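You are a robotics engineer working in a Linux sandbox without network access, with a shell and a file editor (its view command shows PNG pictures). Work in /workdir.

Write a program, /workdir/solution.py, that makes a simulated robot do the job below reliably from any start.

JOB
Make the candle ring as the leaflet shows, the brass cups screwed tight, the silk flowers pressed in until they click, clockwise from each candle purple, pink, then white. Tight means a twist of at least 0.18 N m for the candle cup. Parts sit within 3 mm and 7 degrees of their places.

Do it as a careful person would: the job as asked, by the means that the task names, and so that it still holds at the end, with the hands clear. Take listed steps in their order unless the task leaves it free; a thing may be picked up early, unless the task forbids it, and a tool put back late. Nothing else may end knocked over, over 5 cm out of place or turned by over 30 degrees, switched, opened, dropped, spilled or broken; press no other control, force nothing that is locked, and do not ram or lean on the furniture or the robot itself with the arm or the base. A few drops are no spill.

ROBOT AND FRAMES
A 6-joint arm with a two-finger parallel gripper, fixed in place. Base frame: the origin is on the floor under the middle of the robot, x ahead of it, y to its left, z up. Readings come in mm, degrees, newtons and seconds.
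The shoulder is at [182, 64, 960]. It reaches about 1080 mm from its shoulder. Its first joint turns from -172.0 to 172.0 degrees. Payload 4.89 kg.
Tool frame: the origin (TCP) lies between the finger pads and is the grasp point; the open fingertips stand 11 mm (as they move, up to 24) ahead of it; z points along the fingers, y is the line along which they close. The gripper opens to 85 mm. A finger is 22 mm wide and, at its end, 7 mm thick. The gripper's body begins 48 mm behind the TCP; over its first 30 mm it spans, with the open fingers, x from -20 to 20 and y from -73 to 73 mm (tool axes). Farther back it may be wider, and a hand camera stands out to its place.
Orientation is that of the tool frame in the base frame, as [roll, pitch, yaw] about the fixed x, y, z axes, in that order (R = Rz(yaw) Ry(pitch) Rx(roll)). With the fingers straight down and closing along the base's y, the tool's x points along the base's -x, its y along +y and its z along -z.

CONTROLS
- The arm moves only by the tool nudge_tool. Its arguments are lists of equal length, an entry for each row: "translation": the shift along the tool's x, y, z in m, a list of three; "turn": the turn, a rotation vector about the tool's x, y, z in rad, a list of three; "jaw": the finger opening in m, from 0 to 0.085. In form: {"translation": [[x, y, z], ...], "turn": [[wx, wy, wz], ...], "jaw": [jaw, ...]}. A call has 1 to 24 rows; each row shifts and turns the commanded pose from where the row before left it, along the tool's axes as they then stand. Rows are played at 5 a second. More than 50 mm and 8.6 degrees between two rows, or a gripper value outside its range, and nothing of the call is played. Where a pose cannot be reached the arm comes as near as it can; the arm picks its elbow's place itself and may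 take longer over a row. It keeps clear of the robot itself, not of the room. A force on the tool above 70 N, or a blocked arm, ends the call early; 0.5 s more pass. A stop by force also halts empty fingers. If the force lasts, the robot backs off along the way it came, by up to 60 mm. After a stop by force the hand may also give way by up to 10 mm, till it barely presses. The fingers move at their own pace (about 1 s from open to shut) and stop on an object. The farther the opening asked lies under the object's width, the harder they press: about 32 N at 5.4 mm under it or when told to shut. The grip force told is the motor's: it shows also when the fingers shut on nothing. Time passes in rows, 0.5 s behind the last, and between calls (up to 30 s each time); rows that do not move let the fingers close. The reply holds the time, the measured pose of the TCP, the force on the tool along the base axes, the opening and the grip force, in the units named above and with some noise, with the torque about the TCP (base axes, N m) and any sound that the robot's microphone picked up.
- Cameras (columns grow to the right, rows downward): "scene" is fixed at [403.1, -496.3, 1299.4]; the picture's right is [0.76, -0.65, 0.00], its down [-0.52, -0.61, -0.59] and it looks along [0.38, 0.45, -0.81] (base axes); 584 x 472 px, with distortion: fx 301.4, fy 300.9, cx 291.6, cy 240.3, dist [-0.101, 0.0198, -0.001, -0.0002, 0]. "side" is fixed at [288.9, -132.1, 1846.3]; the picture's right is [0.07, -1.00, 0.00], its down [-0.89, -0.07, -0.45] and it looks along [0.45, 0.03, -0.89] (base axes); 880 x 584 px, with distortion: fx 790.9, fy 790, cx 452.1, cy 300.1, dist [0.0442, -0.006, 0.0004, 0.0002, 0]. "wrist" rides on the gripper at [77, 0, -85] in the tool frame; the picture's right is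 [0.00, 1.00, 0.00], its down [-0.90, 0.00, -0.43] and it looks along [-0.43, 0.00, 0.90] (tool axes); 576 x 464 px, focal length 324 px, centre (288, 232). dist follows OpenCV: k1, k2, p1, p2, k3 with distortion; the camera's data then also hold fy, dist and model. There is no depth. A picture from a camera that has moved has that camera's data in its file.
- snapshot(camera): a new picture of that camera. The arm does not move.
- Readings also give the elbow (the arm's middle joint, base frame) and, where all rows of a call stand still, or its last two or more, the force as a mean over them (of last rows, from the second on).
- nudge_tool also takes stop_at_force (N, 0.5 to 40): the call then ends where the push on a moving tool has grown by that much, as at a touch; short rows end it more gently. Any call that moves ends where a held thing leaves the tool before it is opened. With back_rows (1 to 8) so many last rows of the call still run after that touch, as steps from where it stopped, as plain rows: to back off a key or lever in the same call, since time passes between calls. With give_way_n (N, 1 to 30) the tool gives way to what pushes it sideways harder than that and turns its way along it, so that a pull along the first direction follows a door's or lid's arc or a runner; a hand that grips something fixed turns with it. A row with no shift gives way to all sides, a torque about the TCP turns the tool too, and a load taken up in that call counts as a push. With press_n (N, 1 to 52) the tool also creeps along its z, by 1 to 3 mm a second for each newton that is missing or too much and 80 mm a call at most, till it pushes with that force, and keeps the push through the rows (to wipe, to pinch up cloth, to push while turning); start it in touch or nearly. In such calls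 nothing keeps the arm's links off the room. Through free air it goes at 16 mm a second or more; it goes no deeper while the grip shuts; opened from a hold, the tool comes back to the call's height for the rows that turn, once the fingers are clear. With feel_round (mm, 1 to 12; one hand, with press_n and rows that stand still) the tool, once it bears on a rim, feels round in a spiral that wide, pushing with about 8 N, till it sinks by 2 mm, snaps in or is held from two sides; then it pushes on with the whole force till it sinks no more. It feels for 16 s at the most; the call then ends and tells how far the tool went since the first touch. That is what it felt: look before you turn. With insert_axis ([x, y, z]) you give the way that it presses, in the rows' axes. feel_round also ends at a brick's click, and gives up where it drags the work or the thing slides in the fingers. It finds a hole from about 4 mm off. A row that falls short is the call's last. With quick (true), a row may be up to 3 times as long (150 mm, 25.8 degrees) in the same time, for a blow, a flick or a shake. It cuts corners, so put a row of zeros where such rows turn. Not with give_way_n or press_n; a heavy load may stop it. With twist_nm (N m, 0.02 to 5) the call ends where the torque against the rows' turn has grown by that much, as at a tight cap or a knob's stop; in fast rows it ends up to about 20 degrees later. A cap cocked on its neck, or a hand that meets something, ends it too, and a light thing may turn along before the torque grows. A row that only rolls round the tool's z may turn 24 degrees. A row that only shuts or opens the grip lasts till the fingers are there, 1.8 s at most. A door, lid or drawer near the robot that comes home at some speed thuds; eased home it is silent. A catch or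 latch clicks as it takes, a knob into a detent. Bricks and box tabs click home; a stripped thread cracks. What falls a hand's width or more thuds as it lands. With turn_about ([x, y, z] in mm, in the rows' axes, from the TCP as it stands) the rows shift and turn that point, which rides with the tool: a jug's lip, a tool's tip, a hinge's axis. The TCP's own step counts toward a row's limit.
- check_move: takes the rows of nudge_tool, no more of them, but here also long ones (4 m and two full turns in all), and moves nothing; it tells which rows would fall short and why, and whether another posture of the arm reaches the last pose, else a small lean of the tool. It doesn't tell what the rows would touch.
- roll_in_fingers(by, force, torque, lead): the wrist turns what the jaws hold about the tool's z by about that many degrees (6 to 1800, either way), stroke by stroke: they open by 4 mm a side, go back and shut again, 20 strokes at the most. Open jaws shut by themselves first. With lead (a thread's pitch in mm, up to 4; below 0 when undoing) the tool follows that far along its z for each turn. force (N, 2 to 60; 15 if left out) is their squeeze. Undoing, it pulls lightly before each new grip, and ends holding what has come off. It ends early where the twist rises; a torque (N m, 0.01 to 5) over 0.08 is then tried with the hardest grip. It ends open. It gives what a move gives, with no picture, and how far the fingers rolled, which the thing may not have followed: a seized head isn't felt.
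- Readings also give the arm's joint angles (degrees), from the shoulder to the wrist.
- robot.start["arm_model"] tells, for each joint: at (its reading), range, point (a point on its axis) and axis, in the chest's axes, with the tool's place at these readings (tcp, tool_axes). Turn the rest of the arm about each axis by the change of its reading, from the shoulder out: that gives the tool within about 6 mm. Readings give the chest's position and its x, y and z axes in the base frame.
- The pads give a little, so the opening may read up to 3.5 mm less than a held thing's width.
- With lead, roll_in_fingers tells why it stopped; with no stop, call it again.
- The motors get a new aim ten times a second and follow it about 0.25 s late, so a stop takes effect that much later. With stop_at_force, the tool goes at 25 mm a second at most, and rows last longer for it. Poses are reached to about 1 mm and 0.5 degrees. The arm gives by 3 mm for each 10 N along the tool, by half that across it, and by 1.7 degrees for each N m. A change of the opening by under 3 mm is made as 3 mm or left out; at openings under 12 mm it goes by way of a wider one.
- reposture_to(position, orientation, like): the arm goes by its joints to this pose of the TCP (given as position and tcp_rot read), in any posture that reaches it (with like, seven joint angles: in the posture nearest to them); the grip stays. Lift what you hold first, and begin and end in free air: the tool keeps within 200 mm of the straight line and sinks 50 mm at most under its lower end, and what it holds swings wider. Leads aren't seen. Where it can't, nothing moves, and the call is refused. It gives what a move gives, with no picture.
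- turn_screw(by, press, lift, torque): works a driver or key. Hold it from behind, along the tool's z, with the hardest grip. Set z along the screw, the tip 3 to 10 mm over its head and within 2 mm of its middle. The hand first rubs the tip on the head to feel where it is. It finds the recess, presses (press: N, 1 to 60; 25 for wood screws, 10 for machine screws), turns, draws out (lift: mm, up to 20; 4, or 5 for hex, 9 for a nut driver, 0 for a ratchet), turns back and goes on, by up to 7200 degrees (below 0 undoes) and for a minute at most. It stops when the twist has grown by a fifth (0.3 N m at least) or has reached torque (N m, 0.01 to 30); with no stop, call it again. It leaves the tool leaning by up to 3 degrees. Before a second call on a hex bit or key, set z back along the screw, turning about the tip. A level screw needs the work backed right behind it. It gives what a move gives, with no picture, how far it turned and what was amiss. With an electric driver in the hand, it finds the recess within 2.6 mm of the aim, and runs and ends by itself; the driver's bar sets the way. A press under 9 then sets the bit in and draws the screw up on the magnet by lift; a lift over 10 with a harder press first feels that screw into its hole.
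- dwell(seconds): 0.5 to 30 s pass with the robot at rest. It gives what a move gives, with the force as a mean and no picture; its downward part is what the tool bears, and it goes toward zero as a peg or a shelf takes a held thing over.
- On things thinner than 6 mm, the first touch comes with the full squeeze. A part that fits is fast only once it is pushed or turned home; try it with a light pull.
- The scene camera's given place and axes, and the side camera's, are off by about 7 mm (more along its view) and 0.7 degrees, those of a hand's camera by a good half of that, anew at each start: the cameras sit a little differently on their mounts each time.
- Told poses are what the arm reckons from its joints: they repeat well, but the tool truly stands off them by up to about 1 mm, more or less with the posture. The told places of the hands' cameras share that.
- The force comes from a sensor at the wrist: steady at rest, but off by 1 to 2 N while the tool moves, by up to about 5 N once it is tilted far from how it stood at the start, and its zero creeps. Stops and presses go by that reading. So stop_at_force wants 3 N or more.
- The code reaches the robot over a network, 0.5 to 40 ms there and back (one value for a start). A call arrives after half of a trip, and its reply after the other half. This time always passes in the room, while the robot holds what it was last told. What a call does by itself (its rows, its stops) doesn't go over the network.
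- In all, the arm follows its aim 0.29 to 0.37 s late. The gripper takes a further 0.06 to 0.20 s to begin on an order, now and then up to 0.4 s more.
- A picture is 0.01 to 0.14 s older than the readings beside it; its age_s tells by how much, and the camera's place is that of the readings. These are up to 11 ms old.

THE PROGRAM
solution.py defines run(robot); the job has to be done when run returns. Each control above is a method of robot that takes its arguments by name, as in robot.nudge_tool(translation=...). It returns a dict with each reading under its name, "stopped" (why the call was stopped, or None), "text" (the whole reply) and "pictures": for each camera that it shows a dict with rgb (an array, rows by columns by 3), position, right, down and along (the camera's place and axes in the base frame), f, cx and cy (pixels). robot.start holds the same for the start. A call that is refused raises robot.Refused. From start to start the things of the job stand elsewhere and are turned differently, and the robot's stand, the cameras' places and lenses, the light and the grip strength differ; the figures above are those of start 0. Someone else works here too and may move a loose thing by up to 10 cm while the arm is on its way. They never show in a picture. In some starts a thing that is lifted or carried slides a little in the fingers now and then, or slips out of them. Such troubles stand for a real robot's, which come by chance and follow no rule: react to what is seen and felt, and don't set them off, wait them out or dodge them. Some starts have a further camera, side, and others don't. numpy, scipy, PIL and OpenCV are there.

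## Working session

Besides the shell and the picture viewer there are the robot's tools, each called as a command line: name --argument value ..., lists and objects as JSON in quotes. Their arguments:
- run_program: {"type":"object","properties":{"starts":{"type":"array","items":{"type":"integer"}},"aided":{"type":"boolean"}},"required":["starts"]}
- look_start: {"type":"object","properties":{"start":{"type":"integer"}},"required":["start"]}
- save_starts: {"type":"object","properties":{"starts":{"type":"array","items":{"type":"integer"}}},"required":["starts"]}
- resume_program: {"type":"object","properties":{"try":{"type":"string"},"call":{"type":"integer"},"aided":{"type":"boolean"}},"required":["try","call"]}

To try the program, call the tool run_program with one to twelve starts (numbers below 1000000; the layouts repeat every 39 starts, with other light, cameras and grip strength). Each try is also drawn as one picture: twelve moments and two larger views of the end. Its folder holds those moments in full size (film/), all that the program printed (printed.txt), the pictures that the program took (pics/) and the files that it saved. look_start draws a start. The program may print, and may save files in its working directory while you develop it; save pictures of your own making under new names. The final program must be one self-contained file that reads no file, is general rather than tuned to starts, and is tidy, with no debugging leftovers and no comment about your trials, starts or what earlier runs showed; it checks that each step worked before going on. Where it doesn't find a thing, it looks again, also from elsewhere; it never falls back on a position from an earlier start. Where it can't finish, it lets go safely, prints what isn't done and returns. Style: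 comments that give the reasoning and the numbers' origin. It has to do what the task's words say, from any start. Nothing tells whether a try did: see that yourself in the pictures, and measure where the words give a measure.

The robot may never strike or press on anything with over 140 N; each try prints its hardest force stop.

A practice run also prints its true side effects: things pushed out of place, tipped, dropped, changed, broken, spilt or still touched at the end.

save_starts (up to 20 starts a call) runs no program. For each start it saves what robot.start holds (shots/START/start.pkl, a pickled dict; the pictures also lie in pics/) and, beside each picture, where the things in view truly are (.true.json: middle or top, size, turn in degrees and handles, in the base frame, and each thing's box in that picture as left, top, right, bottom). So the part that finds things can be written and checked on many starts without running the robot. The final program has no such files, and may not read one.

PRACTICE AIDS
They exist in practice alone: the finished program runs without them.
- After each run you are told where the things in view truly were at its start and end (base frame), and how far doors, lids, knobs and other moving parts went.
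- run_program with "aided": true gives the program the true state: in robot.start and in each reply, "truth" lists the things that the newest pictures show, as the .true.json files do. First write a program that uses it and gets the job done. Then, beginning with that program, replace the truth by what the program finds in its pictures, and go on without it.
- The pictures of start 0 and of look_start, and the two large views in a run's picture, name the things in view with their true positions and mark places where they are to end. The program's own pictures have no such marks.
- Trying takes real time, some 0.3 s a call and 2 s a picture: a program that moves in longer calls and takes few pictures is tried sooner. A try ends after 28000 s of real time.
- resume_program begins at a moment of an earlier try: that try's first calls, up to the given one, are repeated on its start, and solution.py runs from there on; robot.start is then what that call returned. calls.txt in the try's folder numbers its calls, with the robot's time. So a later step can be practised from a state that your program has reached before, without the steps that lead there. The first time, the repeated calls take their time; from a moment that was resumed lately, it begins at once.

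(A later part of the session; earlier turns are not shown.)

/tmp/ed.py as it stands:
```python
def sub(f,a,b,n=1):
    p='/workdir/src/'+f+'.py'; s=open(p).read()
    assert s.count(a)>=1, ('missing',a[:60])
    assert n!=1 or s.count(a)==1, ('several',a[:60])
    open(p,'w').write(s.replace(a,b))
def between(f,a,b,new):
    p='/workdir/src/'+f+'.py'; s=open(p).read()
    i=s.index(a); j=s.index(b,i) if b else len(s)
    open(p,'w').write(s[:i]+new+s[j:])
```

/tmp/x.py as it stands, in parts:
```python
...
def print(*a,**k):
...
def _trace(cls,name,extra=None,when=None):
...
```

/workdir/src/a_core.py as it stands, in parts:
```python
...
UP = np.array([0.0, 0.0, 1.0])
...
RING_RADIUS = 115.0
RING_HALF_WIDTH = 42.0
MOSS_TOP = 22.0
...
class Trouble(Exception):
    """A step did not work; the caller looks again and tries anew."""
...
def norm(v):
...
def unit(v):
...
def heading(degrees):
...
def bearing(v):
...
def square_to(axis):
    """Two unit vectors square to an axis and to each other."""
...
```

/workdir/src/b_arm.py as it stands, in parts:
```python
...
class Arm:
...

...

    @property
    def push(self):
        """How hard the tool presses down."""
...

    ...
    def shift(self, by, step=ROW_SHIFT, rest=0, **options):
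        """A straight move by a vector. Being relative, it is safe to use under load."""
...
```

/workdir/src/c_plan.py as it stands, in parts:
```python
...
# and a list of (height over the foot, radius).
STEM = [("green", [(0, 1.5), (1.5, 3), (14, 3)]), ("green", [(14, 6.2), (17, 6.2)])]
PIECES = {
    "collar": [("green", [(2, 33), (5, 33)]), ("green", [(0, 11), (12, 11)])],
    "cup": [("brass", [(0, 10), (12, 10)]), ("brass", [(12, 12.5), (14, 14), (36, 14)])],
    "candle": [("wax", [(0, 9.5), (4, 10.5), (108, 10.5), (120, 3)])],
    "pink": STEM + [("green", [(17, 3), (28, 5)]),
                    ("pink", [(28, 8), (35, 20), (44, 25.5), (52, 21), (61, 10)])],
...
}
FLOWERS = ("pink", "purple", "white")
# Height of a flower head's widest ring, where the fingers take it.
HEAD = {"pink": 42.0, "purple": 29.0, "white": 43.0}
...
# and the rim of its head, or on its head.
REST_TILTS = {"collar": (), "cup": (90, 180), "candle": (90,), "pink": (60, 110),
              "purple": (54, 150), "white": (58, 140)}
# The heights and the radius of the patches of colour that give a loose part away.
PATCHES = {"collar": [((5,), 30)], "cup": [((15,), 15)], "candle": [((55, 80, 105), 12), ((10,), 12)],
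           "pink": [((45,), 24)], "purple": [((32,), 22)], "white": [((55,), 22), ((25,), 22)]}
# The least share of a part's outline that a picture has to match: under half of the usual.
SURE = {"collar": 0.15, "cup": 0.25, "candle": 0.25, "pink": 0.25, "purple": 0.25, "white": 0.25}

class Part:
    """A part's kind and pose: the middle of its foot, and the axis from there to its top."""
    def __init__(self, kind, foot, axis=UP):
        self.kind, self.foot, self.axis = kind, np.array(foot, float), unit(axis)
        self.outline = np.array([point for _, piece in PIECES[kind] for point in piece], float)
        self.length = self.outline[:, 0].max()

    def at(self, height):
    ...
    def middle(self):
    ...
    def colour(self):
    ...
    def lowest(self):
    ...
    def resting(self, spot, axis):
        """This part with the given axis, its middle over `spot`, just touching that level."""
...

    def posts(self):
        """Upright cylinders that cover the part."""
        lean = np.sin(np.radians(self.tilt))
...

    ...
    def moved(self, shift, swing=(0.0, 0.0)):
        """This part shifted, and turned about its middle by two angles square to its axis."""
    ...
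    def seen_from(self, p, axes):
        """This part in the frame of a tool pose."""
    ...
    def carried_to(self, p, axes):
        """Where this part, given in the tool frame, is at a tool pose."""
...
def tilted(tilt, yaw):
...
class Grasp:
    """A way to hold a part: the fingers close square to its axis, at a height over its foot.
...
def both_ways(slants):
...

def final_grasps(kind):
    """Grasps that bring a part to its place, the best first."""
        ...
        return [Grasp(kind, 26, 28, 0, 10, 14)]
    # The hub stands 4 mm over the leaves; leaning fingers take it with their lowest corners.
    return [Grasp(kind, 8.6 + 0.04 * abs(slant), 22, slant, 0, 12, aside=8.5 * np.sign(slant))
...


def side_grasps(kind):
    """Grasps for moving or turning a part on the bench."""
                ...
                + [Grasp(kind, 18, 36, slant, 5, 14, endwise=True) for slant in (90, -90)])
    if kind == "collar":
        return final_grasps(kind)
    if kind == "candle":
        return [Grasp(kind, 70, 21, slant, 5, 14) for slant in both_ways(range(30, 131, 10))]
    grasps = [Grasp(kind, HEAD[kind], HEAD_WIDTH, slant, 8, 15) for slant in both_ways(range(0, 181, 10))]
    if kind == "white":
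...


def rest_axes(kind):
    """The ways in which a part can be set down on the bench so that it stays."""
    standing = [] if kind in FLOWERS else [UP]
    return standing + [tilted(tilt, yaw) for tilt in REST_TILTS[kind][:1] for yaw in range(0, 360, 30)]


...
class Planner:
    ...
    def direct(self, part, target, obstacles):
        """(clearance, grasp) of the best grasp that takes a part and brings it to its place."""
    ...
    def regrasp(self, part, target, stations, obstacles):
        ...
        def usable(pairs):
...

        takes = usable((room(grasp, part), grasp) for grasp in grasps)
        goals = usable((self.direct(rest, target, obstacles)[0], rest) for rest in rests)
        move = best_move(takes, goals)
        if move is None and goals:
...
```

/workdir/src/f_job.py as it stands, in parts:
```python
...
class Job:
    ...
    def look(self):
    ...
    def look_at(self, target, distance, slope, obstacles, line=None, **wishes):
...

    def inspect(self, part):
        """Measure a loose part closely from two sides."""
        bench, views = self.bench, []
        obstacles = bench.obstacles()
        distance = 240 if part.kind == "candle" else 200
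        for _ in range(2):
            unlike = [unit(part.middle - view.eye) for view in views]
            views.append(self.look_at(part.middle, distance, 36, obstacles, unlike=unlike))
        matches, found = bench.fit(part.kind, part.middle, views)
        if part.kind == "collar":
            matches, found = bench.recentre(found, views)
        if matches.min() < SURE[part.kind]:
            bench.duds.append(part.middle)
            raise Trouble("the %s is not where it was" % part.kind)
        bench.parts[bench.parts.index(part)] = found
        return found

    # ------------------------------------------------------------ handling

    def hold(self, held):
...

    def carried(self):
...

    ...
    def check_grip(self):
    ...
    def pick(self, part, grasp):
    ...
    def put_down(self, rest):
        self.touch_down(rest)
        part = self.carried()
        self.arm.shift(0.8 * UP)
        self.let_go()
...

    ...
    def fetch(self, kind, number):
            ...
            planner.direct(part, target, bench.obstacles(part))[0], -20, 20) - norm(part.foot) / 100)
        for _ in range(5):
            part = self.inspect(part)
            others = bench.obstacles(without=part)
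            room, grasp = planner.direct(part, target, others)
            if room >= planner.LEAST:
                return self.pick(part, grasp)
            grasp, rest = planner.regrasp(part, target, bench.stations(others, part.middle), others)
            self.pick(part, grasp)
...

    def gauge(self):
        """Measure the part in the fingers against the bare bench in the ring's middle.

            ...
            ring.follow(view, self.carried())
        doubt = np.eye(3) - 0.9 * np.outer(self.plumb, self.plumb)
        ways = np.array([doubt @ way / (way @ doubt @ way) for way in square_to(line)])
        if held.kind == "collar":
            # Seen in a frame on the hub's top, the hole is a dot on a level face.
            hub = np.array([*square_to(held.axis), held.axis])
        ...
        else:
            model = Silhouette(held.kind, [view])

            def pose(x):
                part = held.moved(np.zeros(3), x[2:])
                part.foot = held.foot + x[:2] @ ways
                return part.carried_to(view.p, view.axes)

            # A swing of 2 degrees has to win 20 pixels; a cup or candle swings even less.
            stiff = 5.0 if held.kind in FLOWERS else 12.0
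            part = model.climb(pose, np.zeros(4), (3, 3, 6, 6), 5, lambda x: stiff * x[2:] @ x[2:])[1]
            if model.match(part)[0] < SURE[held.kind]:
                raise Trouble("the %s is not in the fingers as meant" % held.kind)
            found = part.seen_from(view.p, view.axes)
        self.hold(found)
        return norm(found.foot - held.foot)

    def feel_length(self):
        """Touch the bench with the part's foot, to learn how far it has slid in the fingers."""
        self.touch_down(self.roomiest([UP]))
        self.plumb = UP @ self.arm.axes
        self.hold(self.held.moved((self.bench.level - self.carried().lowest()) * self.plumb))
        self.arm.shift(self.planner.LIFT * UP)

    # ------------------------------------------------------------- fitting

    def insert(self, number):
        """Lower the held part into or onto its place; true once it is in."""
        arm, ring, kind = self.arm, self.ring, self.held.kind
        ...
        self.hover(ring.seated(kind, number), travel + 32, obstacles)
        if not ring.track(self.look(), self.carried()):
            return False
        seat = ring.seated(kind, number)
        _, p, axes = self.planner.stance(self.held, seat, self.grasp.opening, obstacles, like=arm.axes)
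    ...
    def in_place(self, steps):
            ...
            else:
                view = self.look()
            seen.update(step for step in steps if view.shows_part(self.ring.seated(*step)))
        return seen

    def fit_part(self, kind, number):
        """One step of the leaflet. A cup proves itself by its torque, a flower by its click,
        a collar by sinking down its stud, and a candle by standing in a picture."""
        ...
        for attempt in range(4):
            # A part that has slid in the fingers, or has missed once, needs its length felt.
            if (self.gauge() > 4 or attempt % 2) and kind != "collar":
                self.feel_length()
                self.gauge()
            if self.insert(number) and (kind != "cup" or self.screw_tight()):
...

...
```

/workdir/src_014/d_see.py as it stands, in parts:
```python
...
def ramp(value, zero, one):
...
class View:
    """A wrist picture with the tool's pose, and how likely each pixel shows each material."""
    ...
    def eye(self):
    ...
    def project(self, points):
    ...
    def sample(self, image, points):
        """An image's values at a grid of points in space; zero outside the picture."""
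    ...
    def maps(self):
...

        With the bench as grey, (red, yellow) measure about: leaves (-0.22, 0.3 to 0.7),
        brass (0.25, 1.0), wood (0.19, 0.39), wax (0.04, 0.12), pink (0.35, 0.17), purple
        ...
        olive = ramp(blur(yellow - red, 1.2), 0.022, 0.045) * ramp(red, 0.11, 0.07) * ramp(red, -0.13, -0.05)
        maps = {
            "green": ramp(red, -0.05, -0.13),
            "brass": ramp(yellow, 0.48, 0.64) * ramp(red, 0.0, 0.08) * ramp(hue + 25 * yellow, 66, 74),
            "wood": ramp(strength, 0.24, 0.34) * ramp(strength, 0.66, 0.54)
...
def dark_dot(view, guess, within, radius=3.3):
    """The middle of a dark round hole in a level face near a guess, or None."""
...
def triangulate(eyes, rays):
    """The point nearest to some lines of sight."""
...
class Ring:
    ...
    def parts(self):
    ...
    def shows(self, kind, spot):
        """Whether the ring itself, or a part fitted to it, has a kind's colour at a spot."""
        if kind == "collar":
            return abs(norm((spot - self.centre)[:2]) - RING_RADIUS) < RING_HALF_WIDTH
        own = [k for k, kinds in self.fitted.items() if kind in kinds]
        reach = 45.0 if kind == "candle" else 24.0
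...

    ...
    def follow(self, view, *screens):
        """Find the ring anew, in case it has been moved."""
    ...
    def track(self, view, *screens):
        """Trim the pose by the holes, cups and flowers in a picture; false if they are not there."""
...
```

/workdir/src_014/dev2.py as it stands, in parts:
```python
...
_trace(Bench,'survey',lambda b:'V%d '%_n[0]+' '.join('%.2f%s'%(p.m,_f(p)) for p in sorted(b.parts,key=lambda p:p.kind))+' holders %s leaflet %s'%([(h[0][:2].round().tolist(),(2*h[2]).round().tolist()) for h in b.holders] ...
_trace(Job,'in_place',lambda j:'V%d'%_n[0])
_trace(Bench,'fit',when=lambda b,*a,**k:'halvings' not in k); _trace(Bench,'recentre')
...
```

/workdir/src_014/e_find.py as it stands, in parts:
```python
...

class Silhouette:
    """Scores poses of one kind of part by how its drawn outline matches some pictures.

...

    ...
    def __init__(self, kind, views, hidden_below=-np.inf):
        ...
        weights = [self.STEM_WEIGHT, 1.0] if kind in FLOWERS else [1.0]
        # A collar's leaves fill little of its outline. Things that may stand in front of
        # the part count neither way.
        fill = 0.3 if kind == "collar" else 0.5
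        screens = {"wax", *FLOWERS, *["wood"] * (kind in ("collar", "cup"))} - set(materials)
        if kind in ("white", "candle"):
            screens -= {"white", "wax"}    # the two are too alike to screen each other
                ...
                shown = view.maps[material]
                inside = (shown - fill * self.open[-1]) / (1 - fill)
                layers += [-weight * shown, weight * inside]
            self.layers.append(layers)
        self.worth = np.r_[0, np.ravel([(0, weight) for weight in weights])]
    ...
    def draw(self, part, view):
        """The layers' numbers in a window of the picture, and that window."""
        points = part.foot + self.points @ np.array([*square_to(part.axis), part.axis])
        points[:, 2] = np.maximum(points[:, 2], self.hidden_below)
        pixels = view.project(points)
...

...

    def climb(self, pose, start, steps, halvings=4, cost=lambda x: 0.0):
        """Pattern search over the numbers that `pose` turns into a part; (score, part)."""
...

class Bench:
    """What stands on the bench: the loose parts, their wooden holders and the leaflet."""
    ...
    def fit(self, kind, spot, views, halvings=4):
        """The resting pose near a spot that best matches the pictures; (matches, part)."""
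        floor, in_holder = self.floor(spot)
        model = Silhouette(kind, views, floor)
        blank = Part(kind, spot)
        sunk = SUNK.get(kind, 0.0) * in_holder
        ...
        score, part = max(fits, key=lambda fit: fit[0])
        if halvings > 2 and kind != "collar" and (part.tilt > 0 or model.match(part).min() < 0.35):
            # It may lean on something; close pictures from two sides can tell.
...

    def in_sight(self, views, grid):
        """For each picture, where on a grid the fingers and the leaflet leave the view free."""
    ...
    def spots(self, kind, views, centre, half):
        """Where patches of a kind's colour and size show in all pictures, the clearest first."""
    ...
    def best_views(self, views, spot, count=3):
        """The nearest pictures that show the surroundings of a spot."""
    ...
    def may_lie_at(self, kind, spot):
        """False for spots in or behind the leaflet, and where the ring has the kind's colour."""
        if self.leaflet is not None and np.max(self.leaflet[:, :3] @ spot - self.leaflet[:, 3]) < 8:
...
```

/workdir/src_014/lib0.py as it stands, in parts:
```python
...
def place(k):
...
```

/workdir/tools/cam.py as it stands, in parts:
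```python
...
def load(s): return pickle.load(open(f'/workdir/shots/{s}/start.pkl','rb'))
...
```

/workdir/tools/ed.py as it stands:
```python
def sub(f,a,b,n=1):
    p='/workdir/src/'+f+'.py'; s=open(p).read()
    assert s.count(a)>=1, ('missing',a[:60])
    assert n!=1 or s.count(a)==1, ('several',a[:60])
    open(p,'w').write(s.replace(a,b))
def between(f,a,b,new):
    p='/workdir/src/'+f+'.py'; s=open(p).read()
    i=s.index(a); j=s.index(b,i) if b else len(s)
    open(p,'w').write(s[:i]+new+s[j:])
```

View /workdir/v/a.png

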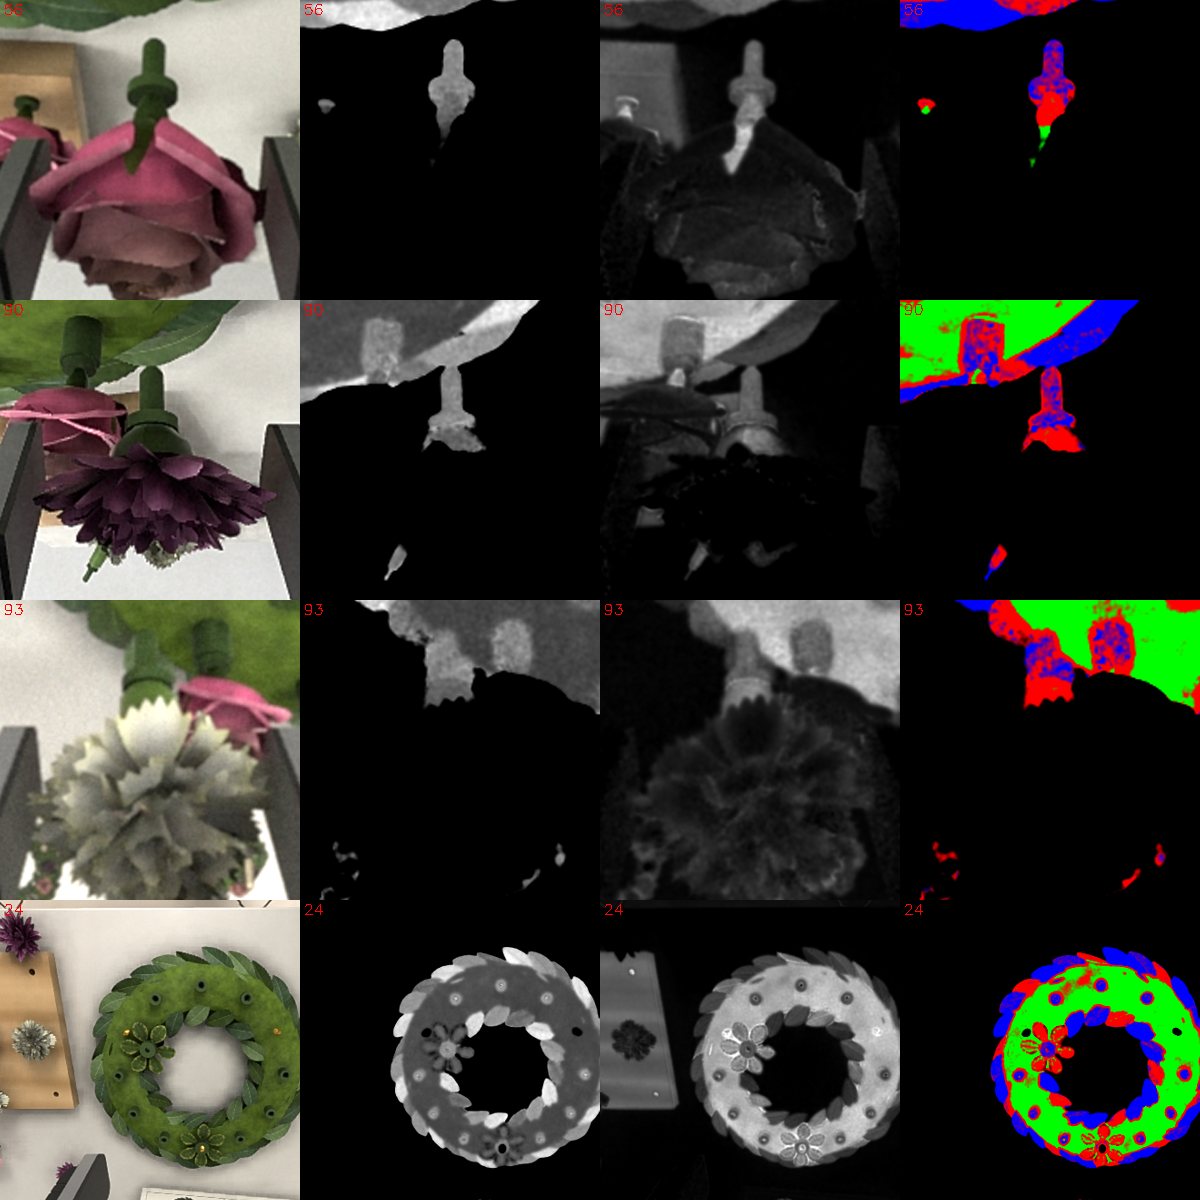

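```bash
cd /workdir && cp -r src src_015 && cat > /tmp/e.py <<'EOF'
exec(open('/workdir/tools/ed.py').read())
# ---- parts
sub('c_plan','''STEM = [("green", [(0, 1.5), (1.5, 3), (14, 3)]), ("green", [(14, 6.2), (17, 6.2)])]''','''STEM = [("stem", [(0, 1.5), (1.5, 3), (14, 3)]), ("stem", [(14, 6.2), (17, 6.2)])]''')
sub('c_plan','''[("green", [(2, 33), (5, 33)]), ("green", [(0, 11), (12, 11)])]''','''[("hub", [(0, 11), (12, 11)]), ("leaf", [(4, 34), (7, 34)])]''')
sub('c_plan','''STEM + [("green",''','''STEM + [("stem",''',3)
sub('c_plan','''FLOWERS = ("pink", "purple", "white")
''','''OUTLINES = {kind: np.array(sorted(point for _, piece in pieces for point in piece), float)
            for kind, pieces in PIECES.items()}
FLOWERS = ("pink", "purple", "white")
''')
sub('c_plan','''        self.outline = np.array([point for _, piece in PIECES[kind] for point in piece], float)
''','''        self.outline = OUTLINES[kind]
''')
sub('c_plan','''REST_TILTS = {"collar": (), "cup"''','''REST_TILTS = {"cup"''')
sub('c_plan','''"pink": (60, 110),
              "purple": (54, 150), "white": (58, 140)}
''','''"pink": (60, 110), "purple": (54, 150),
              "white": (58, 140)}
# A collar that is let go on its edge at this tilt falls upright.
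ON_EDGE = 72.0
''')
sub('c_plan','''PATCHES = {"collar": [((5,), 30)],''','''PATCHES = {"collar": [((6,), 30), ((28,), 30)],''')
sub('c_plan','''    def posts(self):
        """Upright cylinders that cover the part."""''','''    def settled(self):
        """How this part, just set down, ends up: a collar on its edge falls flat."""
        if self.kind != "collar":
            return self
        fallen = self.middle - 34 * (1 - abs(self.axis[2])) * unit(self.axis * [1, 1, 0])
        return self.resting(np.r_[fallen[:2], self.lowest()], np.sign(self.axis[2]) * UP)

    def posts(self):
        """Upright cylinders that cover the part."""''')
sub('c_plan','''def final_grasps(kind):''','''def hub_grasp(slant, by_foot=False):
    """A collar's hub stands 4 mm over the leaves; leaning fingers take it with their lowest corners."""
    height = 8.6 + 1.5 * np.sin(np.radians(abs(slant)))
    return Grasp("collar", 12 - height if by_foot else height, 22, slant + 180 * by_foot, 0, 12,
                 aside=9.5 * np.sign(slant))


def final_grasps(kind):''')
between('c_plan','''    # The hub stands 4 mm over the leaves; leaning''','''def side_grasps''','''    return [hub_grasp(slant) for slant in both_ways((0, 7, 14, 21, 28))]


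''')
sub('c_plan','''        return final_grasps(kind)
''','''        return [hub_grasp(slant, by_foot) for by_foot in (False, True)
                for slant in both_ways(range(0, 55, 9))]
''')
sub('c_plan','''    return standing + [tilted(tilt, yaw) for tilt in REST_TILTS[kind][:1] for yaw in range(0, 360, 30)]''','''    tilt = ON_EDGE if kind == "collar" else REST_TILTS[kind][0]
    return standing + [tilted(tilt, yaw) for yaw in range(0, 360, 30)]''')
sub('c_plan','''"""The ways in which a part can be set down on the bench so that it stays."""''','''"""The ways in which a part can be set down on the bench."""''')
sub('c_plan','''        goals = usable((self.direct(rest, target, obstacles)[0], rest) for rest in rests)
''','''        goals = usable((min(self.direct(rest.settled(), target, obstacles)[0], self.ENOUGH), rest)
                       for rest in rests)
''')
# ---- colours
sub('d_see','''        maps = {
            "green": ramp(red, -0.05, -0.13),
''','''        green, bluish = ramp(red, -0.05, -0.13), ramp(hue, 114, 119)
        moss = (1 - bluish) * ramp(yellow, 0.55, 0.63)
        maps = {
            "green": green,
            "stem": green * (1 - moss),
            "hub": green * bluish,
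            "leaf": green * (1 - bluish - moss),
''')
between('d_see','''        With the bench as grey, (red''','''        """
        r, g, b''','''        With the bench as grey, (red, yellow) measure about: moss (-0.23, 0.69), a collar's
        leaves (-0.17, 0.47), its hub and the stems (-0.22, 0.3), brass (0.25, 1.0), wood
        (0.19, 0.39), wax (0.04, 0.12), pink (0.35, 0.17), purple (0.55, -0.12), white
        petals (0, 0.05 to 0.14); texture tells these from wax.
''')
sub('d_see','''        """Whether the ring itself, or a part fitted to it, has a kind's colour at a spot."""
        if kind == "collar":
            return abs(norm((spot - self.centre)[:2]) - RING_RADIUS) < RING_HALF_WIDTH
''','''        """Whether a fitted part of a kind is what shows at a spot."""
''')
# ---- models
between('e_find','class Silhouette:','''    """Scores poses of one kind''','''class Model:
    """Scores poses of one kind of part against some pictures."""

    def score(self, part):
        raise NotImplementedError

    def climb(self, pose, start, steps, halvings=4, cost=lambda x: 0.0):
        """Pattern search over the numbers that `pose` turns into a part; (score, part)."""
        x, steps = np.array(start, float), np.diag(np.array(steps, float))
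        best = self.score(pose(x)) - cost(x)
        for _ in range(halvings):
            for _ in range(12):
                before = best
                for step in steps:
                    for trial in (x + step, x - step):
                        score = self.score(pose(trial)) - cost(trial)
                        if score > best:
                            x, best = trial, score
                            break
                if best == before:
                    break
            steps = steps / 2
        return best, pose(x)

    def loosen(self, part, halvings=4):
        """The best pose near a given one, whatever holds it up; (score, part)."""
        return self.climb(lambda x: part.moved(x[:3], x[3:]), np.zeros(5), (3, 3, 3, 8, 8), halvings)


class Silhouette(Model):
''')
s=open('/workdir/src/e_find.py').read()
i=s.rindex('    def climb(self'); j=s.index('class Bench:')
s=s[:i].rstrip()+'''


class Rosette(Model):
    """Scores poses of a collar, on any ground and either way up.

    Its leaves are irregular, so no outline is drawn. They lie in a shallow dish round
    the hub, and all pictures have to agree on which points of that dish are leaf.
    """

    def __init__(self, views):
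        self.views = views
        self.images = [np.dstack([view.maps["leaf"], view.maps["hub"], view.clear,
                                  np.log(view.rgb[..., 1] + np.float32(6))]) for view in views]
        circle = heading(np.arange(0, 360, 4))
        radii = np.arange(14, 36, 1.5)[:, None, None]
        self.dish = radii * circle + np.interp(radii, (14, 20, 26), (4.5, 5.7, 6.7)) * UP
        # Two circles inside the hole in the hub's face, and three on the face itself.
        self.face = np.array([1.0, 2.2, 5.0, 7.5, 10.0])[:, None, None] * circle

    def shares(self, part):
        """For each picture, how well the leaves and the hub match, from 0 to about 1."""
        frame = np.array([*square_to(part.axis), part.axis])
        leaves, weights, hubs = [], [], []
        for view, image in zip(self.views, self.images):
            facing = unit(view.eye - part.middle) @ part.axis
            points = np.vstack([self.face + part.length * (facing > 0) * UP, self.dish])
            leaf, hub, clear, light = np.moveaxis(view.sample(image, part.foot + points @ frame), -1, 0)
            hole = ramp(light[2].mean() - light[:2].mean(), 0, 0.8)
            hubs.append(hub[2:5].mean() * (0.6 + 0.4 * hole))
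            leaves.append(leaf[5:])
            weights.append(clear[5:] * ramp(abs(facing), 0.15, 0.45))
        leaves, weights = np.array(leaves), np.array(weights)
        agreed = (leaves * weights).sum(0) / np.maximum(weights.sum(0), 0.01)
        # Leaves cover some 60 % of the dish.
        good = ((leaves - 1.5 * np.abs(leaves - agreed)) * weights).mean((1, 2)) / 0.6
        return (good + hubs) / 2

    def score(self, part):
        return self.shares(part).mean()

    def match(self, part):
        return self.shares(part)


'''+s[j:]
open('/workdir/src/e_find.py','w').write(s)
sub('e_find','''        # A collar's leaves fill little of its outline. Things that may stand in front of
        # the part count neither way.
        fill = 0.3 if kind == "collar" else 0.5
        screens = {"wax", *FLOWERS, *["wood"] * (kind in ("collar", "cup"))} - set(materials)
''','''        # Things that may stand in front of the part count neither way.
        screens = {"wax", *FLOWERS, *["wood"] * (kind == "cup")} - set(materials)
''')
sub('e_find','''                inside = (shown - fill * self.open[-1]) / (1 - fill)
                layers += [-weight * shown, weight * inside]
''','''                layers += [-weight * shown, weight * (2 * shown - self.open[-1])]
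''')
sub('e_find','''        floor, in_holder = self.floor(spot)
        model = Silhouette(kind, views, floor)
''','''        if kind == "collar":
            return self.fit_collar(spot, views, halvings)
        floor, in_holder = self.floor(spot)
        model = Silhouette(kind, views, floor)
''')
between('e_find','''        if halvings > 2 and kind != "collar"''','''    def in_sight(self''','''        if halvings > 2 and (part.tilt > 0 or model.match(part).min() < 0.35):
            # It may lean on something; close pictures from two sides can tell.
            free_score, free = model.loosen(part, halvings)
            if free_score > score + 0.15 * abs(score):
                part = free
        return model.match(part), part

    def fit_collar(self, spot, views, halvings):
        """Like `fit`. A collar that has been dropped may lean on things or lie upside down."""
        model, blank = Rosette(views), Part("collar", spot)

        def flat(axis):
            return model.climb(lambda x: blank.resting([*x, self.floor(np.r_[x, 0])[0]], axis),
                               spot[:2], (4, 4), halvings + 1)

        score, part = max(flat(UP), flat(-UP), key=lambda fit: fit[0] + 0.01 * fit[1].axis[2])
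        fits = [model.loosen(part, halvings)]
        if fits[0][0] < 0.6:
            axes = [UP] + [tilted(tilt, yaw) for tilt in (30, 65)[:halvings // 2] for yaw in range(0, 360, 60)]
            fits += [model.loosen(blank.resting([*spot[:2], self.level + height], axis), 2)
                     for axis in axes for height in (0, MOSS_TOP)]
        free = max(fits, key=lambda fit: fit[0])[1]
        free_score, free = max(model.loosen(free, halvings),
                               model.loosen(Part("collar", free.at(free.length), -free.axis), halvings),
                               key=lambda fit: fit[0])
        if free_score > score + 0.06:
            part = free
        return model.match(part), part

    def recentre(self, part, views):
        """A part shifted over its support to match the pictures; (matches, part)."""
        model = (Rosette(views) if part.kind == "collar" else
                 Silhouette(part.kind, views, self.floor(part.middle)[0]))
        part = model.climb(lambda x: part.moved([*x, 0]), (0, 0), (2, 2))[1]
        return model.match(part), part

''')
sub('e_find','''"""False for spots in or behind the leaflet, and where the ring has the kind's colour."""''','''"""False for spots in or behind the leaflet, and at fitted parts of the same kind."""''')
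EOF
python3 /tmp/e.py && cat > tools/ctest.py <<'EOF'
# ctest.py RUNGLOB : collar fits on all inspect pairs
exec(open('/workdir/tools/env.py').read())
import glob,time
np.set_printoptions(precision=2,suppress=True,linewidth=200)
for d in sorted(glob.glob('/workdir/runs/'+sys.argv[1])):
    run=os.path.basename(d); n=10; N=len(glob.glob(d+'/v*.pkl'))
    while n<min(N,int(sys.argv[2]) if len(sys.argv)>2 else 70):
        n+=1; dd=pickle.load(open(f'{d}/v{n:03d}.pkl','rb'))
        if 'inspect' not in dd['by'] or dd['todo'][0][0]!='collar': continue
        vs=[dump(run,n),dump(run,n+1)]; n+=1
        b=vs[0].bench; aim=triangulate(np.array([v.eye for v in vs]),np.array([v.axes@v.camera.sight for v in vs]))
        t=time.time(); m,p=b.fit('collar',aim,vs); t=time.time()-t
        M=Rosette(vs); inv=M.climb(lambda x:Part('collar',p.at(12)+[*x,0],-p.axis),(0,0),(1,1))[0]
        fs,fp=M.loosen(p)
        dots=[dark_dot(v,p.at(11.5),6) for v in vs]
        print(run,n-1,m,p.foot,'t%.0f'%p.tilt,'inv %+.3f'%(inv-m.mean()),'free %+.3f t%.1f dz%.1f'%(fs-m.mean(),fp.tilt,fp.middle[2]-p.middle[2]),'dot',np.mean(dots,0)[:2]-p.foot[:2] if all(x is not None for x in dots) else None,'%.1fs'%t)
EOF
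python3 tools/ctest.py '015_start[45][0-3289]' 40 2>&1 | tail -50
```

```text
015_start40 13 [0.71 0.7 ] [607.33 103.65 739.3 ] t0 inv -0.034 free +0.000 t1.0 dz0.0 dot [-0.27 -0.15] 0.2s
015_start40 18 [0.62 0.68] [696.16 273.85 739.3 ] t0 inv -0.019 free +0.000 t1.0 dz0.0 dot [-0.02  0.6 ] 0.2s
015_start40 23 [0.67 0.69] [724.14 390.33 739.3 ] t0 inv -0.022 free +0.002 t1.0 dz-0.4 dot [-0.15  0.35] 0.2s
015_start42 13 [0.58 0.67] [611.07 207.74 739.7 ] t0 inv -0.014 free +0.000 t0.0 dz0.0 dot [-0.4  -0.15] 0.2s
015_start42 18 [0.63 0.7 ] [619.04 384.04 739.7 ] t0 inv -0.027 free +0.000 t0.0 dz0.0 dot [-0.15 -0.02] 0.2s
015_start42 23 [0.7  0.72] [898.44 285.99 739.7 ] t0 inv -0.003 free +0.021 t0.0 dz-0.8 dot [0.35 0.48] 0.2s
015_start43 13 [0.78 0.77] [573.66 166.12 740.  ] t0 inv -0.020 free +0.004 t0.0 dz-0.4 dot [-0.4   0.47] 0.2s
015_start43 18 [0.56 0.7 ] [609.97 269.78 740.  ] t0 inv -0.000 free +0.008 t1.0 dz-0.4 dot [-0.02 -0.15] 0.2s
015_start43 23 [0.63 0.72] [612.8 451.5 740. ] t0 inv -0.014 free +0.002 t1.0 dz-0.4 dot [0.23 0.6 ] 0.2s
015_start48 20 [0.79 0.8 ] [552.49 355.92 739.5 ] t0 inv -0.013 free +0.001 t1.0 dz-0.4 dot [ 0.23 -0.4 ] 0.2s
015_start48 25 [0.65 0.73] [518.9  482.96 739.5 ] t0 inv -0.006 free +0.003 t1.0 dz-0.4 dot [ 0.48 -0.02] 0.1s
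015_start48 30 [0.75 0.76] [880.51 247.9  739.5 ] t0 inv -0.009 free +0.007 t1.0 dz-0.4 dot [-0.02 -0.28] 0.2s
015_start49 13 [0.69 0.76] [602.4  134.25 739.7 ] t0 inv -0.023 free +0.000 t0.0 dz0.0 dot [-0.65 -0.15] 0.2s
015_start49 18 [0.81 0.8 ] [624.59 240.56 739.7 ] t0 inv -0.021 free +0.002 t0.0 dz-0.4 dot [-0.02  0.22] 0.2s
015_start49 36 [0.72 0.77] [630.18 393.25 739.7 ] t0 inv -0.012 free +0.000 t1.0 dz0.0 dot [0.23 0.48] 0.2s
015_start51 13 [0.71 0.73] [602.64 264.82 739.4 ] t0 inv -0.020 free +0.001 t1.0 dz0.0 dot [-0.27  0.23] 0.1s
015_start51 18 [0.71 0.76] [603.28 367.67 739.4 ] t0 inv -0.007 free +0.001 t1.0 dz0.0 dot [-0.15 -0.52] 0.2s
015_start51 23 [0.78 0.72] [633.92 487.27 739.4 ] t0 inv -0.008 free +0.003 t0.0 dz-0.8 dot [0.35 0.23] 0.2s
015_start52 13 [0.61 0.7 ] [531.77 158.62 739.3 ] t0 inv -0.011 free +0.014 t0.0 dz0.8 dot [-0.52 -0.15] 0.2s
015_start52 18 [0.71 0.76] [518.12 300.94 739.3 ] t0 inv -0.019 free +0.003 t1.0 dz0.4 dot [0.23 0.1 ] 0.2s
015_start52 23 [0.67 0.73] [540.5  428.61 739.3 ] t0 inv -0.031 free +0.003 t0.0 dz0.4 dot [0.1 0.6] 0.2s
015_start52 33 [0.77 0.44] [669.32 277.41 769.64] t77 inv +0.001 free +0.000 t77.3 dz0.0 dot [-12.    -2.36] 1.2s
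```

```bash
cd /workdir && cat >> tools/env.py <<'EOF'

def ccrop(v,part,size=300,half=55,im=None):
    """crop with a collar's dish and hub drawn"""
    im=(v.rgb*1.3 if im is None else im).clip(0,255).astype(np.uint8)
    c=v.project(part.middle); r=half*v.camera.focal[0]/max((part.middle-v.eye)@(v.axes@v.camera.frame)[:,2],20)
    s=size/2/r; M=np.array([[s,0,size/2-s*c[0]],[0,s,size/2-s*c[1]]])
    out=cv2.warpAffine(im,M,(size,size),flags=cv2.INTER_CUBIC)
    circle=heading(np.arange(0,360,10)); F=np.array([*square_to(part.axis),part.axis])
    for h,r_,col in ((12,11,(255,0,0)),(0,11,(0,100,255)),(6.7,37,(0,255,255))):
        px=v.project((r_*circle+h*UP)@F+part.foot)@M[:,:2].T+M[:,2]
        cv2.polylines(out,[(px*8).round().astype(np.int32)],True,col,1,cv2.LINE_AA,3)
    cv2.putText(out,str(getattr(v,'n','')),(3,14),0,0.5,(255,0,0),1)
    return out
def show(ims,w=4):
    ims=list(ims)
    while len(ims)%w: ims.append(0*ims[0])
    cv2.imwrite('/workdir/v/a.png',np.vstack([np.hstack(ims[i:i+w]) for i in range(0,len(ims),w)])[...,::-1])
np.set_printoptions(precision=2,suppress=True,linewidth=200)
EOF
cat > /tmp/a.py <<'EOF'
exec(open('/workdir/tools/env.py').read())
ims=[]
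for ns in ((33,34),(63,64)):
    vs=[dump('015_start52',n) for n in ns]; b=vs[0].bench
    aim=triangulate(np.array([v.eye for v in vs]),np.array([v.axes@v.camera.sight for v in vs]))
    m,p=b.fit('collar',aim,vs); print(m,p.middle,p.tilt,bearing(p.axis),aim); ims+=[ccrop(v,p) for v in vs]
vs=[dump('015_start49',n) for n in (24,31,39)]; b=vs[0].bench
m,p=b.fit('collar',np.array([675,-165,768.]),vs); print(m,p.middle,p.tilt); ims+=[ccrop(v,p) for v in vs]
show(ims)
import glob
for run,ns in (('015_start49',range(22,36)),('015_start52',range(24,34))):
    print(run,[(n,dump(run,n).d['by'][-2]) for n in ns])
EOF
python3 /tmp/a.py
```

```text
[0.77 0.44] [663.65 275.93 770.96] 77.30493298914726 -165.34517995937483 [670.78 274.81 776.94]
[0.77 0.47] [653.39 261.78 764.21] 124.58410567276981 -23.08079925282109 [654.14 258.03 778.06]
[0.82 0.79 0.84] [ 667.5 -172.   767.7] 3.1590725665579282
015_start49 [(22, 'overview'), (23, 'overview'), (24, 'overview'), (25, 'overview'), (26, 'overview'), (27, 'overview'), (28, 'overview'), (29, 'overview'), (30, 'overview'), (31, 'overview'), (32, 'overview'), (33, 'overview'), (34, 'overview'), (35, 'overview')]
015_start52 [(24, 'inspect'), (25, 'new'), (26, 'overview'), (27, 'overview'), (28, 'overview'), (29, 'overview'), (30, 'overview'), (31, 'overview'), (32, 'overview'), (33, 'inspect')]
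```

View /workdir/v/a.png

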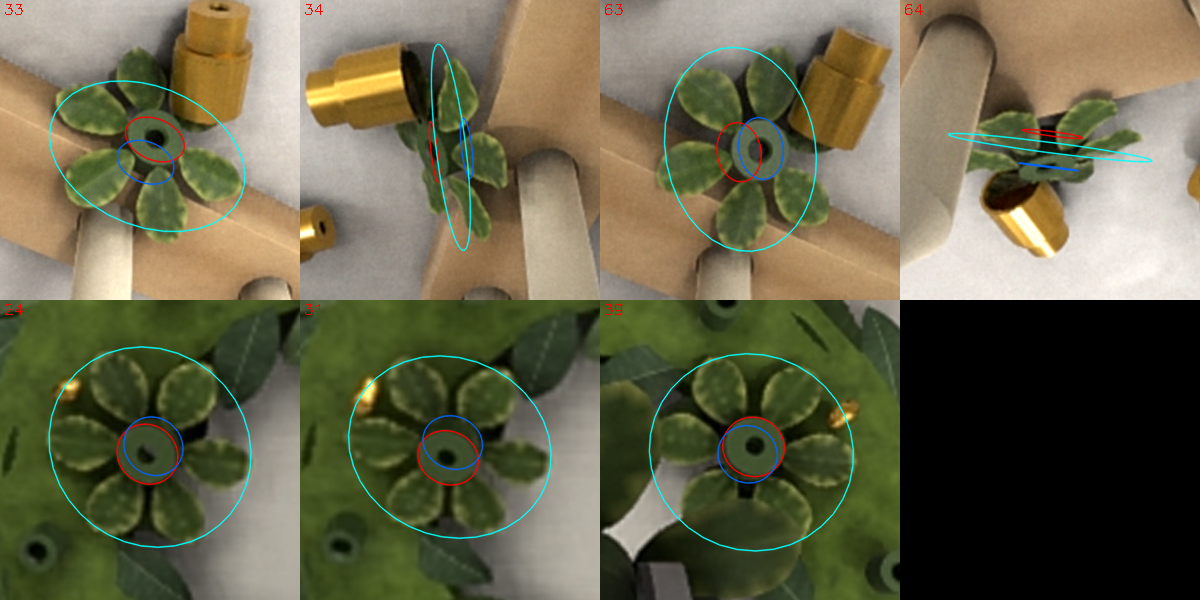

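```bash
cd /workdir && cat > /tmp/e.py <<'EOF'
exec(open('/workdir/tools/ed.py').read())
between('e_find','class Rosette(Model):','class Bench:','''class Rosette(Model):
    """Scores poses of a collar, on any ground and either way up.

    Its leaves are irregular, so no outline is drawn. They lie in a shallow dish round
    the hub, and all pictures have to agree on which points of that dish are leaf.
    """

    CIRCLE = heading(np.arange(0, 360, 4))

    def __init__(self, views):
        self.views = views
        self.images = [np.dstack([view.maps["leaf"], view.maps["hub"], view.clear,
                                  np.log(view.rgb[..., 1] + np.float32(6))]) for view in views]
        radii = np.arange(14, 36, 1.5)[:, None, None]
        self.dish = radii * self.CIRCLE + np.interp(radii, (14, 20, 26), (4.5, 5.7, 6.7)) * UP
        # Two circles inside the hole in the hub's face, and three on the face itself.
        self.face = np.array([1.0, 2.2, 5.0, 7.5, 10.0])[:, None, None] * self.CIRCLE

    def match(self, part):
        """For each picture, how well the leaves and the hub match, from 0 to about 1."""
        samples = []
        for view, image in zip(self.views, self.images):
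            faces_top = (view.eye - part.middle) @ part.axis > 0
            points = np.vstack([self.face + part.length * faces_top * UP, self.dish])
            samples.append(view.sample(image, part.spots(points)))
        leaf, hub, clear, light = np.moveaxis(samples, -1, 0)
        hole = ramp(light[:, 2].mean(1) - light[:, :2].mean((1, 2)), 0, 0.8)
        leaf, clear = leaf[:, 5:], clear[:, 5:]
        agreed = (leaf * clear).sum(0) / np.maximum(clear.sum(0), 0.01)
        # Leaves cover some 60 % of the dish.
        leaves = ((leaf - 1.2 * np.abs(leaf - agreed)) * clear).mean((1, 2)) / 0.6
        return (leaves + hub[:, 2:5].mean((1, 2)) * (0.6 + 0.4 * hole)) / 2

    def score(self, part):
        return self.match(part).mean()

    def rise(self, part):
        """How far the leaves rise along the axis from hub to tips: 2 mm, or -2 upside down."""
        heights = np.arange(0, 12, 0.25)

        def level(radii):
            band = radii[:, None, None] * self.CIRCLE
            return heights[np.argmin([np.std([view.sample(view.maps["stem"], part.spots(band + height * UP))
                                              for view in self.views], 0).mean() for height in heights])]

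        return level(np.arange(24, 36, 0.5)) - level(np.arange(12, 17, 0.5))


''')
sub('e_find','''        points = part.foot + self.points @ np.array([*square_to(part.axis), part.axis])
''','''        points = part.spots(self.points)
''')
sub('c_plan','''    @property
    def middle(self):''','''    def spots(self, points):
        """Where points are that are given in the part's own frame, z along its axis."""
        return self.foot + points @ np.array([*square_to(self.axis), self.axis])

    @property
    def middle(self):''')
between('e_find','    def fit_collar(self','    def recentre(self','''    def fit_collar(self, spot, views, halvings):
        """Like `fit`. A collar that has been dropped may lean on things or lie upside down."""
        model, blank = Rosette(views), Part("collar", spot)
        score, part = model.climb(lambda x: Part("collar", [*x, self.floor(np.r_[x, 0])[0]]),
                                  spot[:2], (4, 4), halvings + 1)
        fits = [model.loosen(part, halvings)]
        if fits[0][0] < 0.6:
            tilts = (30, 65) if halvings > 2 else (30,)
            axes = [UP] + [tilted(tilt, yaw) for tilt in tilts for yaw in range(0, 360, 60)]
            fits += [model.loosen(blank.resting([*spot[:2], self.level + height], axis), 2)
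                     for axis in axes for height in (0, MOSS_TOP)]
        free_score, free = model.loosen(max(fits, key=lambda fit: fit[0])[1], halvings)
        if free_score > score + 0.06:
            part = free
        if halvings > 2 and model.rise(part) < 0:
            part = Part("collar", part.at(part.length), -part.axis)
        return model.match(part), part

''')
# ---- job
between('f_job','    def inspect(self','    # ------------------------------------------------------------ handling','''    def inspect(self, part):
        """Measure a loose part closely from several sides."""
        bench, views = self.bench, []
        obstacles = bench.obstacles()
        distance = 240 if part.kind == "candle" else 200
        # A leaning collar must not be seen edge-on in all pictures but one.
        for slope in (20, 20, 20) if part.kind == "collar" else (36, 36):
            unlike = [unit(part.middle - view.eye) for view in views]
            views.append(self.look_at(part.middle, distance, slope, obstacles, unlike=unlike))
        matches, found = bench.fit(part.kind, part.middle, views)
        if np.sort(matches)[-2] < SURE[part.kind]:
            bench.duds.append(part.middle)
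            raise Trouble("the %s is not where it was" % part.kind)
        bench.parts[bench.parts.index(part)] = found
        return found

''')
sub('f_job','''        part = self.carried()
        self.arm.shift(0.8 * UP)''','''        part = self.carried().settled()
        self.arm.shift(0.8 * UP)''')
sub('f_job','''        for _ in range(5):
            part = self.inspect(part)''','''        for _ in range(6):
            part = self.inspect(part)''')
sub('f_job','''            if room >= planner.LEAST:
                return self.pick(part, grasp)
''','''            # Only flat on the bare bench does a collar show surely which way up it is.
            sure = kind != "collar" or part.tilt < 1 and part.foot[2] < bench.level + 1
            if room >= planner.LEAST and sure:
                return self.pick(part, grasp)
''')
between('f_job','''        if held.kind == "collar":
            # Seen in a frame''','''    def feel_length''','''        model = Silhouette(held.kind, [view])

        def pose(x):
            part = held.moved(np.zeros(3), x[2:])
            part.foot = held.foot + x[:2] @ ways
            return part.carried_to(view.p, view.axes)

        # A swing of 2 degrees has to win 20 pixels; a cup or candle swings even less.
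        stiff = 5.0 if held.kind in FLOWERS else 12.0
        part = model.climb(pose, np.zeros(4), (3, 3, 6, 6), 5, lambda x: stiff * x[2:] @ x[2:])[1]
        if model.match(part)[0] < SURE[held.kind]:
            raise Trouble("the %s is not in the fingers as meant" % held.kind)
        self.hold(part.seen_from(view.p, view.axes))
        return norm(self.held.foot - held.foot)

    def gauge_collar(self, view):
        """Measure a collar in the fingers by its hole, which shows against any ground."""
        held = self.held
        # Seen in a frame on the hub's top, the hole is a dot on a level face.
        hub = np.array([*square_to(held.axis), held.axis])
        on_hub = View(self.camera, view.rgb, -hub @ held.at(held.length - 0.5), hub, view.opening)
        dot = dark_dot(on_hub, np.zeros(3), 6)
        if dot is None:
            raise Trouble("the collar is not in the fingers as meant")
        self.hold(held.moved(dot @ hub))

''')
between('f_job','    def gauge(self):','''        doubt = np.eye(3)''','''    def look_into_ring(self):
        """A picture of the whole ring, with the held part before the bare bench in its middle."""
        ring, reach = self.ring, self.held.foot - self.camera.place
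        view = self.look_at(ring.centre, max(290, norm(reach) + 190), 0, self.bench.obstacles(), unit(reach))
        self.check_grip()
        if not ring.track(view, self.carried()):
            ring.follow(view, self.carried())
        return view

    def gauge(self):
        """Measure the part in the fingers; returns how far its foot was off.

        A picture gives no depth, so the foot is moved square to `plumb` as far as that
        works: its height was known when it stood on something.
        """
        held, view = self.held, self.look_into_ring()
''')
sub('f_job','''for way in square_to(line)])''','''
                         for way in square_to(unit(held.foot - self.camera.place))])''')
sub('f_job','''        if not ring.track(self.look(), self.carried()):
            return False
''','''        view = self.look()
        if kind == "collar":
            self.gauge_collar(view)
        if not ring.track(view, self.carried()):
            return False
''')
sub('f_job','''            # A part that has slid in the fingers, or has missed once, needs its length felt.
            if (self.gauge() > 4 or attempt % 2) and kind != "collar":
                self.feel_length()
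''','''            if kind == "collar":
                if attempt:
                    self.look_into_ring()
            elif self.gauge() > 4 or attempt % 2:
                # It has slid in the fingers, or has missed once.
                self.feel_length()
''')
sub('c_plan','''SURE = {"collar": 0.15,''','''SURE = {"collar": 0.3,''')
s=open('/workdir/src/f_job.py').read().replace("(way @ doubt @ way) \n","(way @ doubt @ way)\n"); open('/workdir/src/f_job.py','w').write(s)
sub('dev2',"_trace(Job,'in_place'","_trace(Job,'gauge_collar',lambda j:'V%d held %s'%(_n[0],j.held.foot)); _trace(Rosette,'rise'); _trace(Job,'inspect',lambda j:'V%d'%_n[0])\n_trace(Job,'in_place'")
EOF
python3 /tmp/e.py && cat > /tmp/a.py <<'EOF'
exec(open('/workdir/tools/env.py').read())
import glob
out=[]
for d in sorted(glob.glob('/workdir/runs/01[45]*')):
    run=os.path.basename(d); n=10; N=len(glob.glob(d+'/v*.pkl'))
    while n<32:
        n+=1; dd=pickle.load(open(f'{d}/v{n:03d}.pkl','rb'))
        if 'inspect' not in dd['by'] or dd['todo'][0][0]!='collar': continue
        vs=[dump(run,n),dump(run,n+1)]; n+=1
        b=vs[0].bench; aim=triangulate(np.array([v.eye for v in vs]),np.array([v.axes@v.camera.sight for v in vs]))
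        m,p=b.fit('collar',aim,vs); out.append((m.mean(),Rosette(vs).rise(p),p.tilt))
out=np.array(out); print(out.T)
# survey check
for run,ns in (('015_start49',range(22,36)),('015_start52',range(26,33)),('015_start43',range(2,9)),('015_start48',range(2,9))):
    vs=[dump(run,n) for n in ns]; last=dump(run,ns[-1]+6); b=last.bench
    for v in vs: v.camera=last.camera
    print(run,{k:x for k,x in b.ring.fitted.items() if x})
    for s in b.spots('collar',vs,b.ring.centre+[30,0,0],(310,660))[:8]:
        ch=b.best_views(vs,s)
        if ch and b.may_lie_at('collar',s):
            m,p=b.fit('collar',s,ch,halvings=2); print('  ',s,m,p.middle,'%.0f'%p.tilt)
EOF
python3 /tmp/a.py
```

```text
[[  0.65   0.68   0.71   0.74   0.79   0.67   0.76   0.78   0.77   0.22   0.75   0.66   0.75   0.73   0.68   0.71   0.66   0.69   0.73   0.8    0.67   0.7    0.76   0.73   0.76   0.78   0.75   0.78
    0.68   0.8    0.73   0.81   0.72   0.78   0.75   0.81   0.74   0.75   0.77   0.69   0.76   0.73   0.72   0.77   0.63   0.69   0.75   0.76]
 [  1.75   2.5    2.25   1.5    3.75   2.25   1.75   0.75   0.    11.75   2.5    0.25   3.     2.25   1.25   1.5    2.5    2.     2.25   1.75   1.75   2.     2.     0.5    2.     2.5    1.75   2.5
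    1.25   1.75   2.5    2.     1.5    1.75   0.5    0.25   1.     0.75   2.5    1.     1.25   1.     1.75   1.     0.5    0.     1.5    0.5 ]
 [  0.     0.     0.     0.     0.     0.     0.   180.     0.     0.     0.   180.     0.     0.     0.     0.     0.     0.     0.     0.     0.     0.     0.     0.     0.     0.     0.     0.
    0.     0.     0.     0.     0.     0.     0.   180.     0.   180.     0.     0.     0.     0.     0.     0.     0.     0.   180.     0.  ]]
015_start49 {0: ['collar'], 4: ['collar']}
   [846.97 -96.93 745.7 ] [0.82 0.85 0.56] [ 834.97 -114.93  772.93] 47
   [634.47 398.07 745.7 ] [0.86 0.84 0.84] [630.47 394.07 745.7 ] 0
   [ 666.97 -169.43  767.7 ] [0.84 0.85 0.81] [ 667.97 -172.43  767.7 ] 4
   [ 576.97 -121.93  745.7 ] [0.44 0.38 0.56] [ 591.97 -100.93  772.93] 76
015_start52 {0: ['collar'], 4: ['collar']}
   [668.5  273.61 767.3 ] [0.71 0.59 0.64] [662.5  275.11 768.53] 62
015_start43 {}
   [615.1  270.47 746.  ] [0.68 0.82 0.67] [609.1  267.47 746.  ] 0
   [612.6  440.47 746.  ] [0.77 0.78] [610.6  449.47 746.  ] 0
   [577.6  165.47 746.  ] [0.82 0.75 0.71] [573.6  164.47 746.  ] 0
   [602.6  -89.53 746.  ] [0.42 0.3  0.4 ] [638.1  -59.03 757.5 ] 54
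015_start48 {}
   [526.21 483.38 745.5 ] [0.86 0.84] [519.21 482.38 745.5 ] 0
   [556.21 355.88 745.5 ] [0.81 0.74 0.77] [552.21 355.88 745.5 ] 0
   [878.71 238.38 745.5 ] [0.64 0.59 0.52] [879.71 248.38 745.5 ] 0
   [856.21 233.38 767.5 ] [0.64 0.59 0.52] [879.21 247.38 745.5 ] 0
   [536.21  33.38 745.5 ] [0.44 0.4  0.43] [543.71  57.38 775.73] 79
   [763.71 108.38 767.5 ] [0.43 0.37 0.41] [775.71 127.88 761.5 ] 52
   [646.21 175.88 767.5 ] [0.43 0.41 0.32] [649.21 172.88 772.73] 62
```

```bash
cd /workdir && cat > /tmp/a.py <<'EOF'
exec(open('/workdir/tools/env.py').read())
import glob
ims=[]; data=[]
for d in sorted(glob.glob('/workdir/runs/01[45]*')):
    run=os.path.basename(d); n=10
    while n<32:
        n+=1; dd=pickle.load(open(f'{d}/v{n:03d}.pkl','rb'))
        if 'inspect' not in dd['by'] or dd['todo'][0][0]!='collar': continue
        vs=[dump(run,n),dump(run,n+1)]; n+=1
        b=vs[0].bench; aim=triangulate(np.array([v.eye for v in vs]),np.array([v.axes@v.camera.sight for v in vs]))
        m,p=b.fit('collar',aim,vs)
        if m.mean()<0.5: continue
        bad=p.tilt>90
        if bad: p=Part('collar',p.at(12),UP)
        data.append((run,n-1,p.foot))
        if bad and len(ims)<12: ims+=[ccrop(v,p) for v in vs]+[ccrop(v,p,im=np.dstack([v.maps[k] for k in ('leaf','stem','hub')])*255) for v in vs]; print(run,n)
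pickle.dump(data,open('/tmp/collars.pkl','wb'))
vs=[dump('015_start49',n) for n in range(22,36)]; b=vs[-1].bench
s=np.array([846.97,-96.93,745.7]); ch=b.best_views(vs,s); m,p=b.fit('collar',s,ch,halvings=2); ims+=[ccrop(v,p) for v in ch]; print(b.ring.place(0),b.ring.place(4))
show(ims)
EOF
python3 /tmp/a.py
```

```text
014_start50 19
014_start62 28
015_start49 19
[817.47 -99.08 739.7 ] [ 645.31 -199.27  739.7 ]
```

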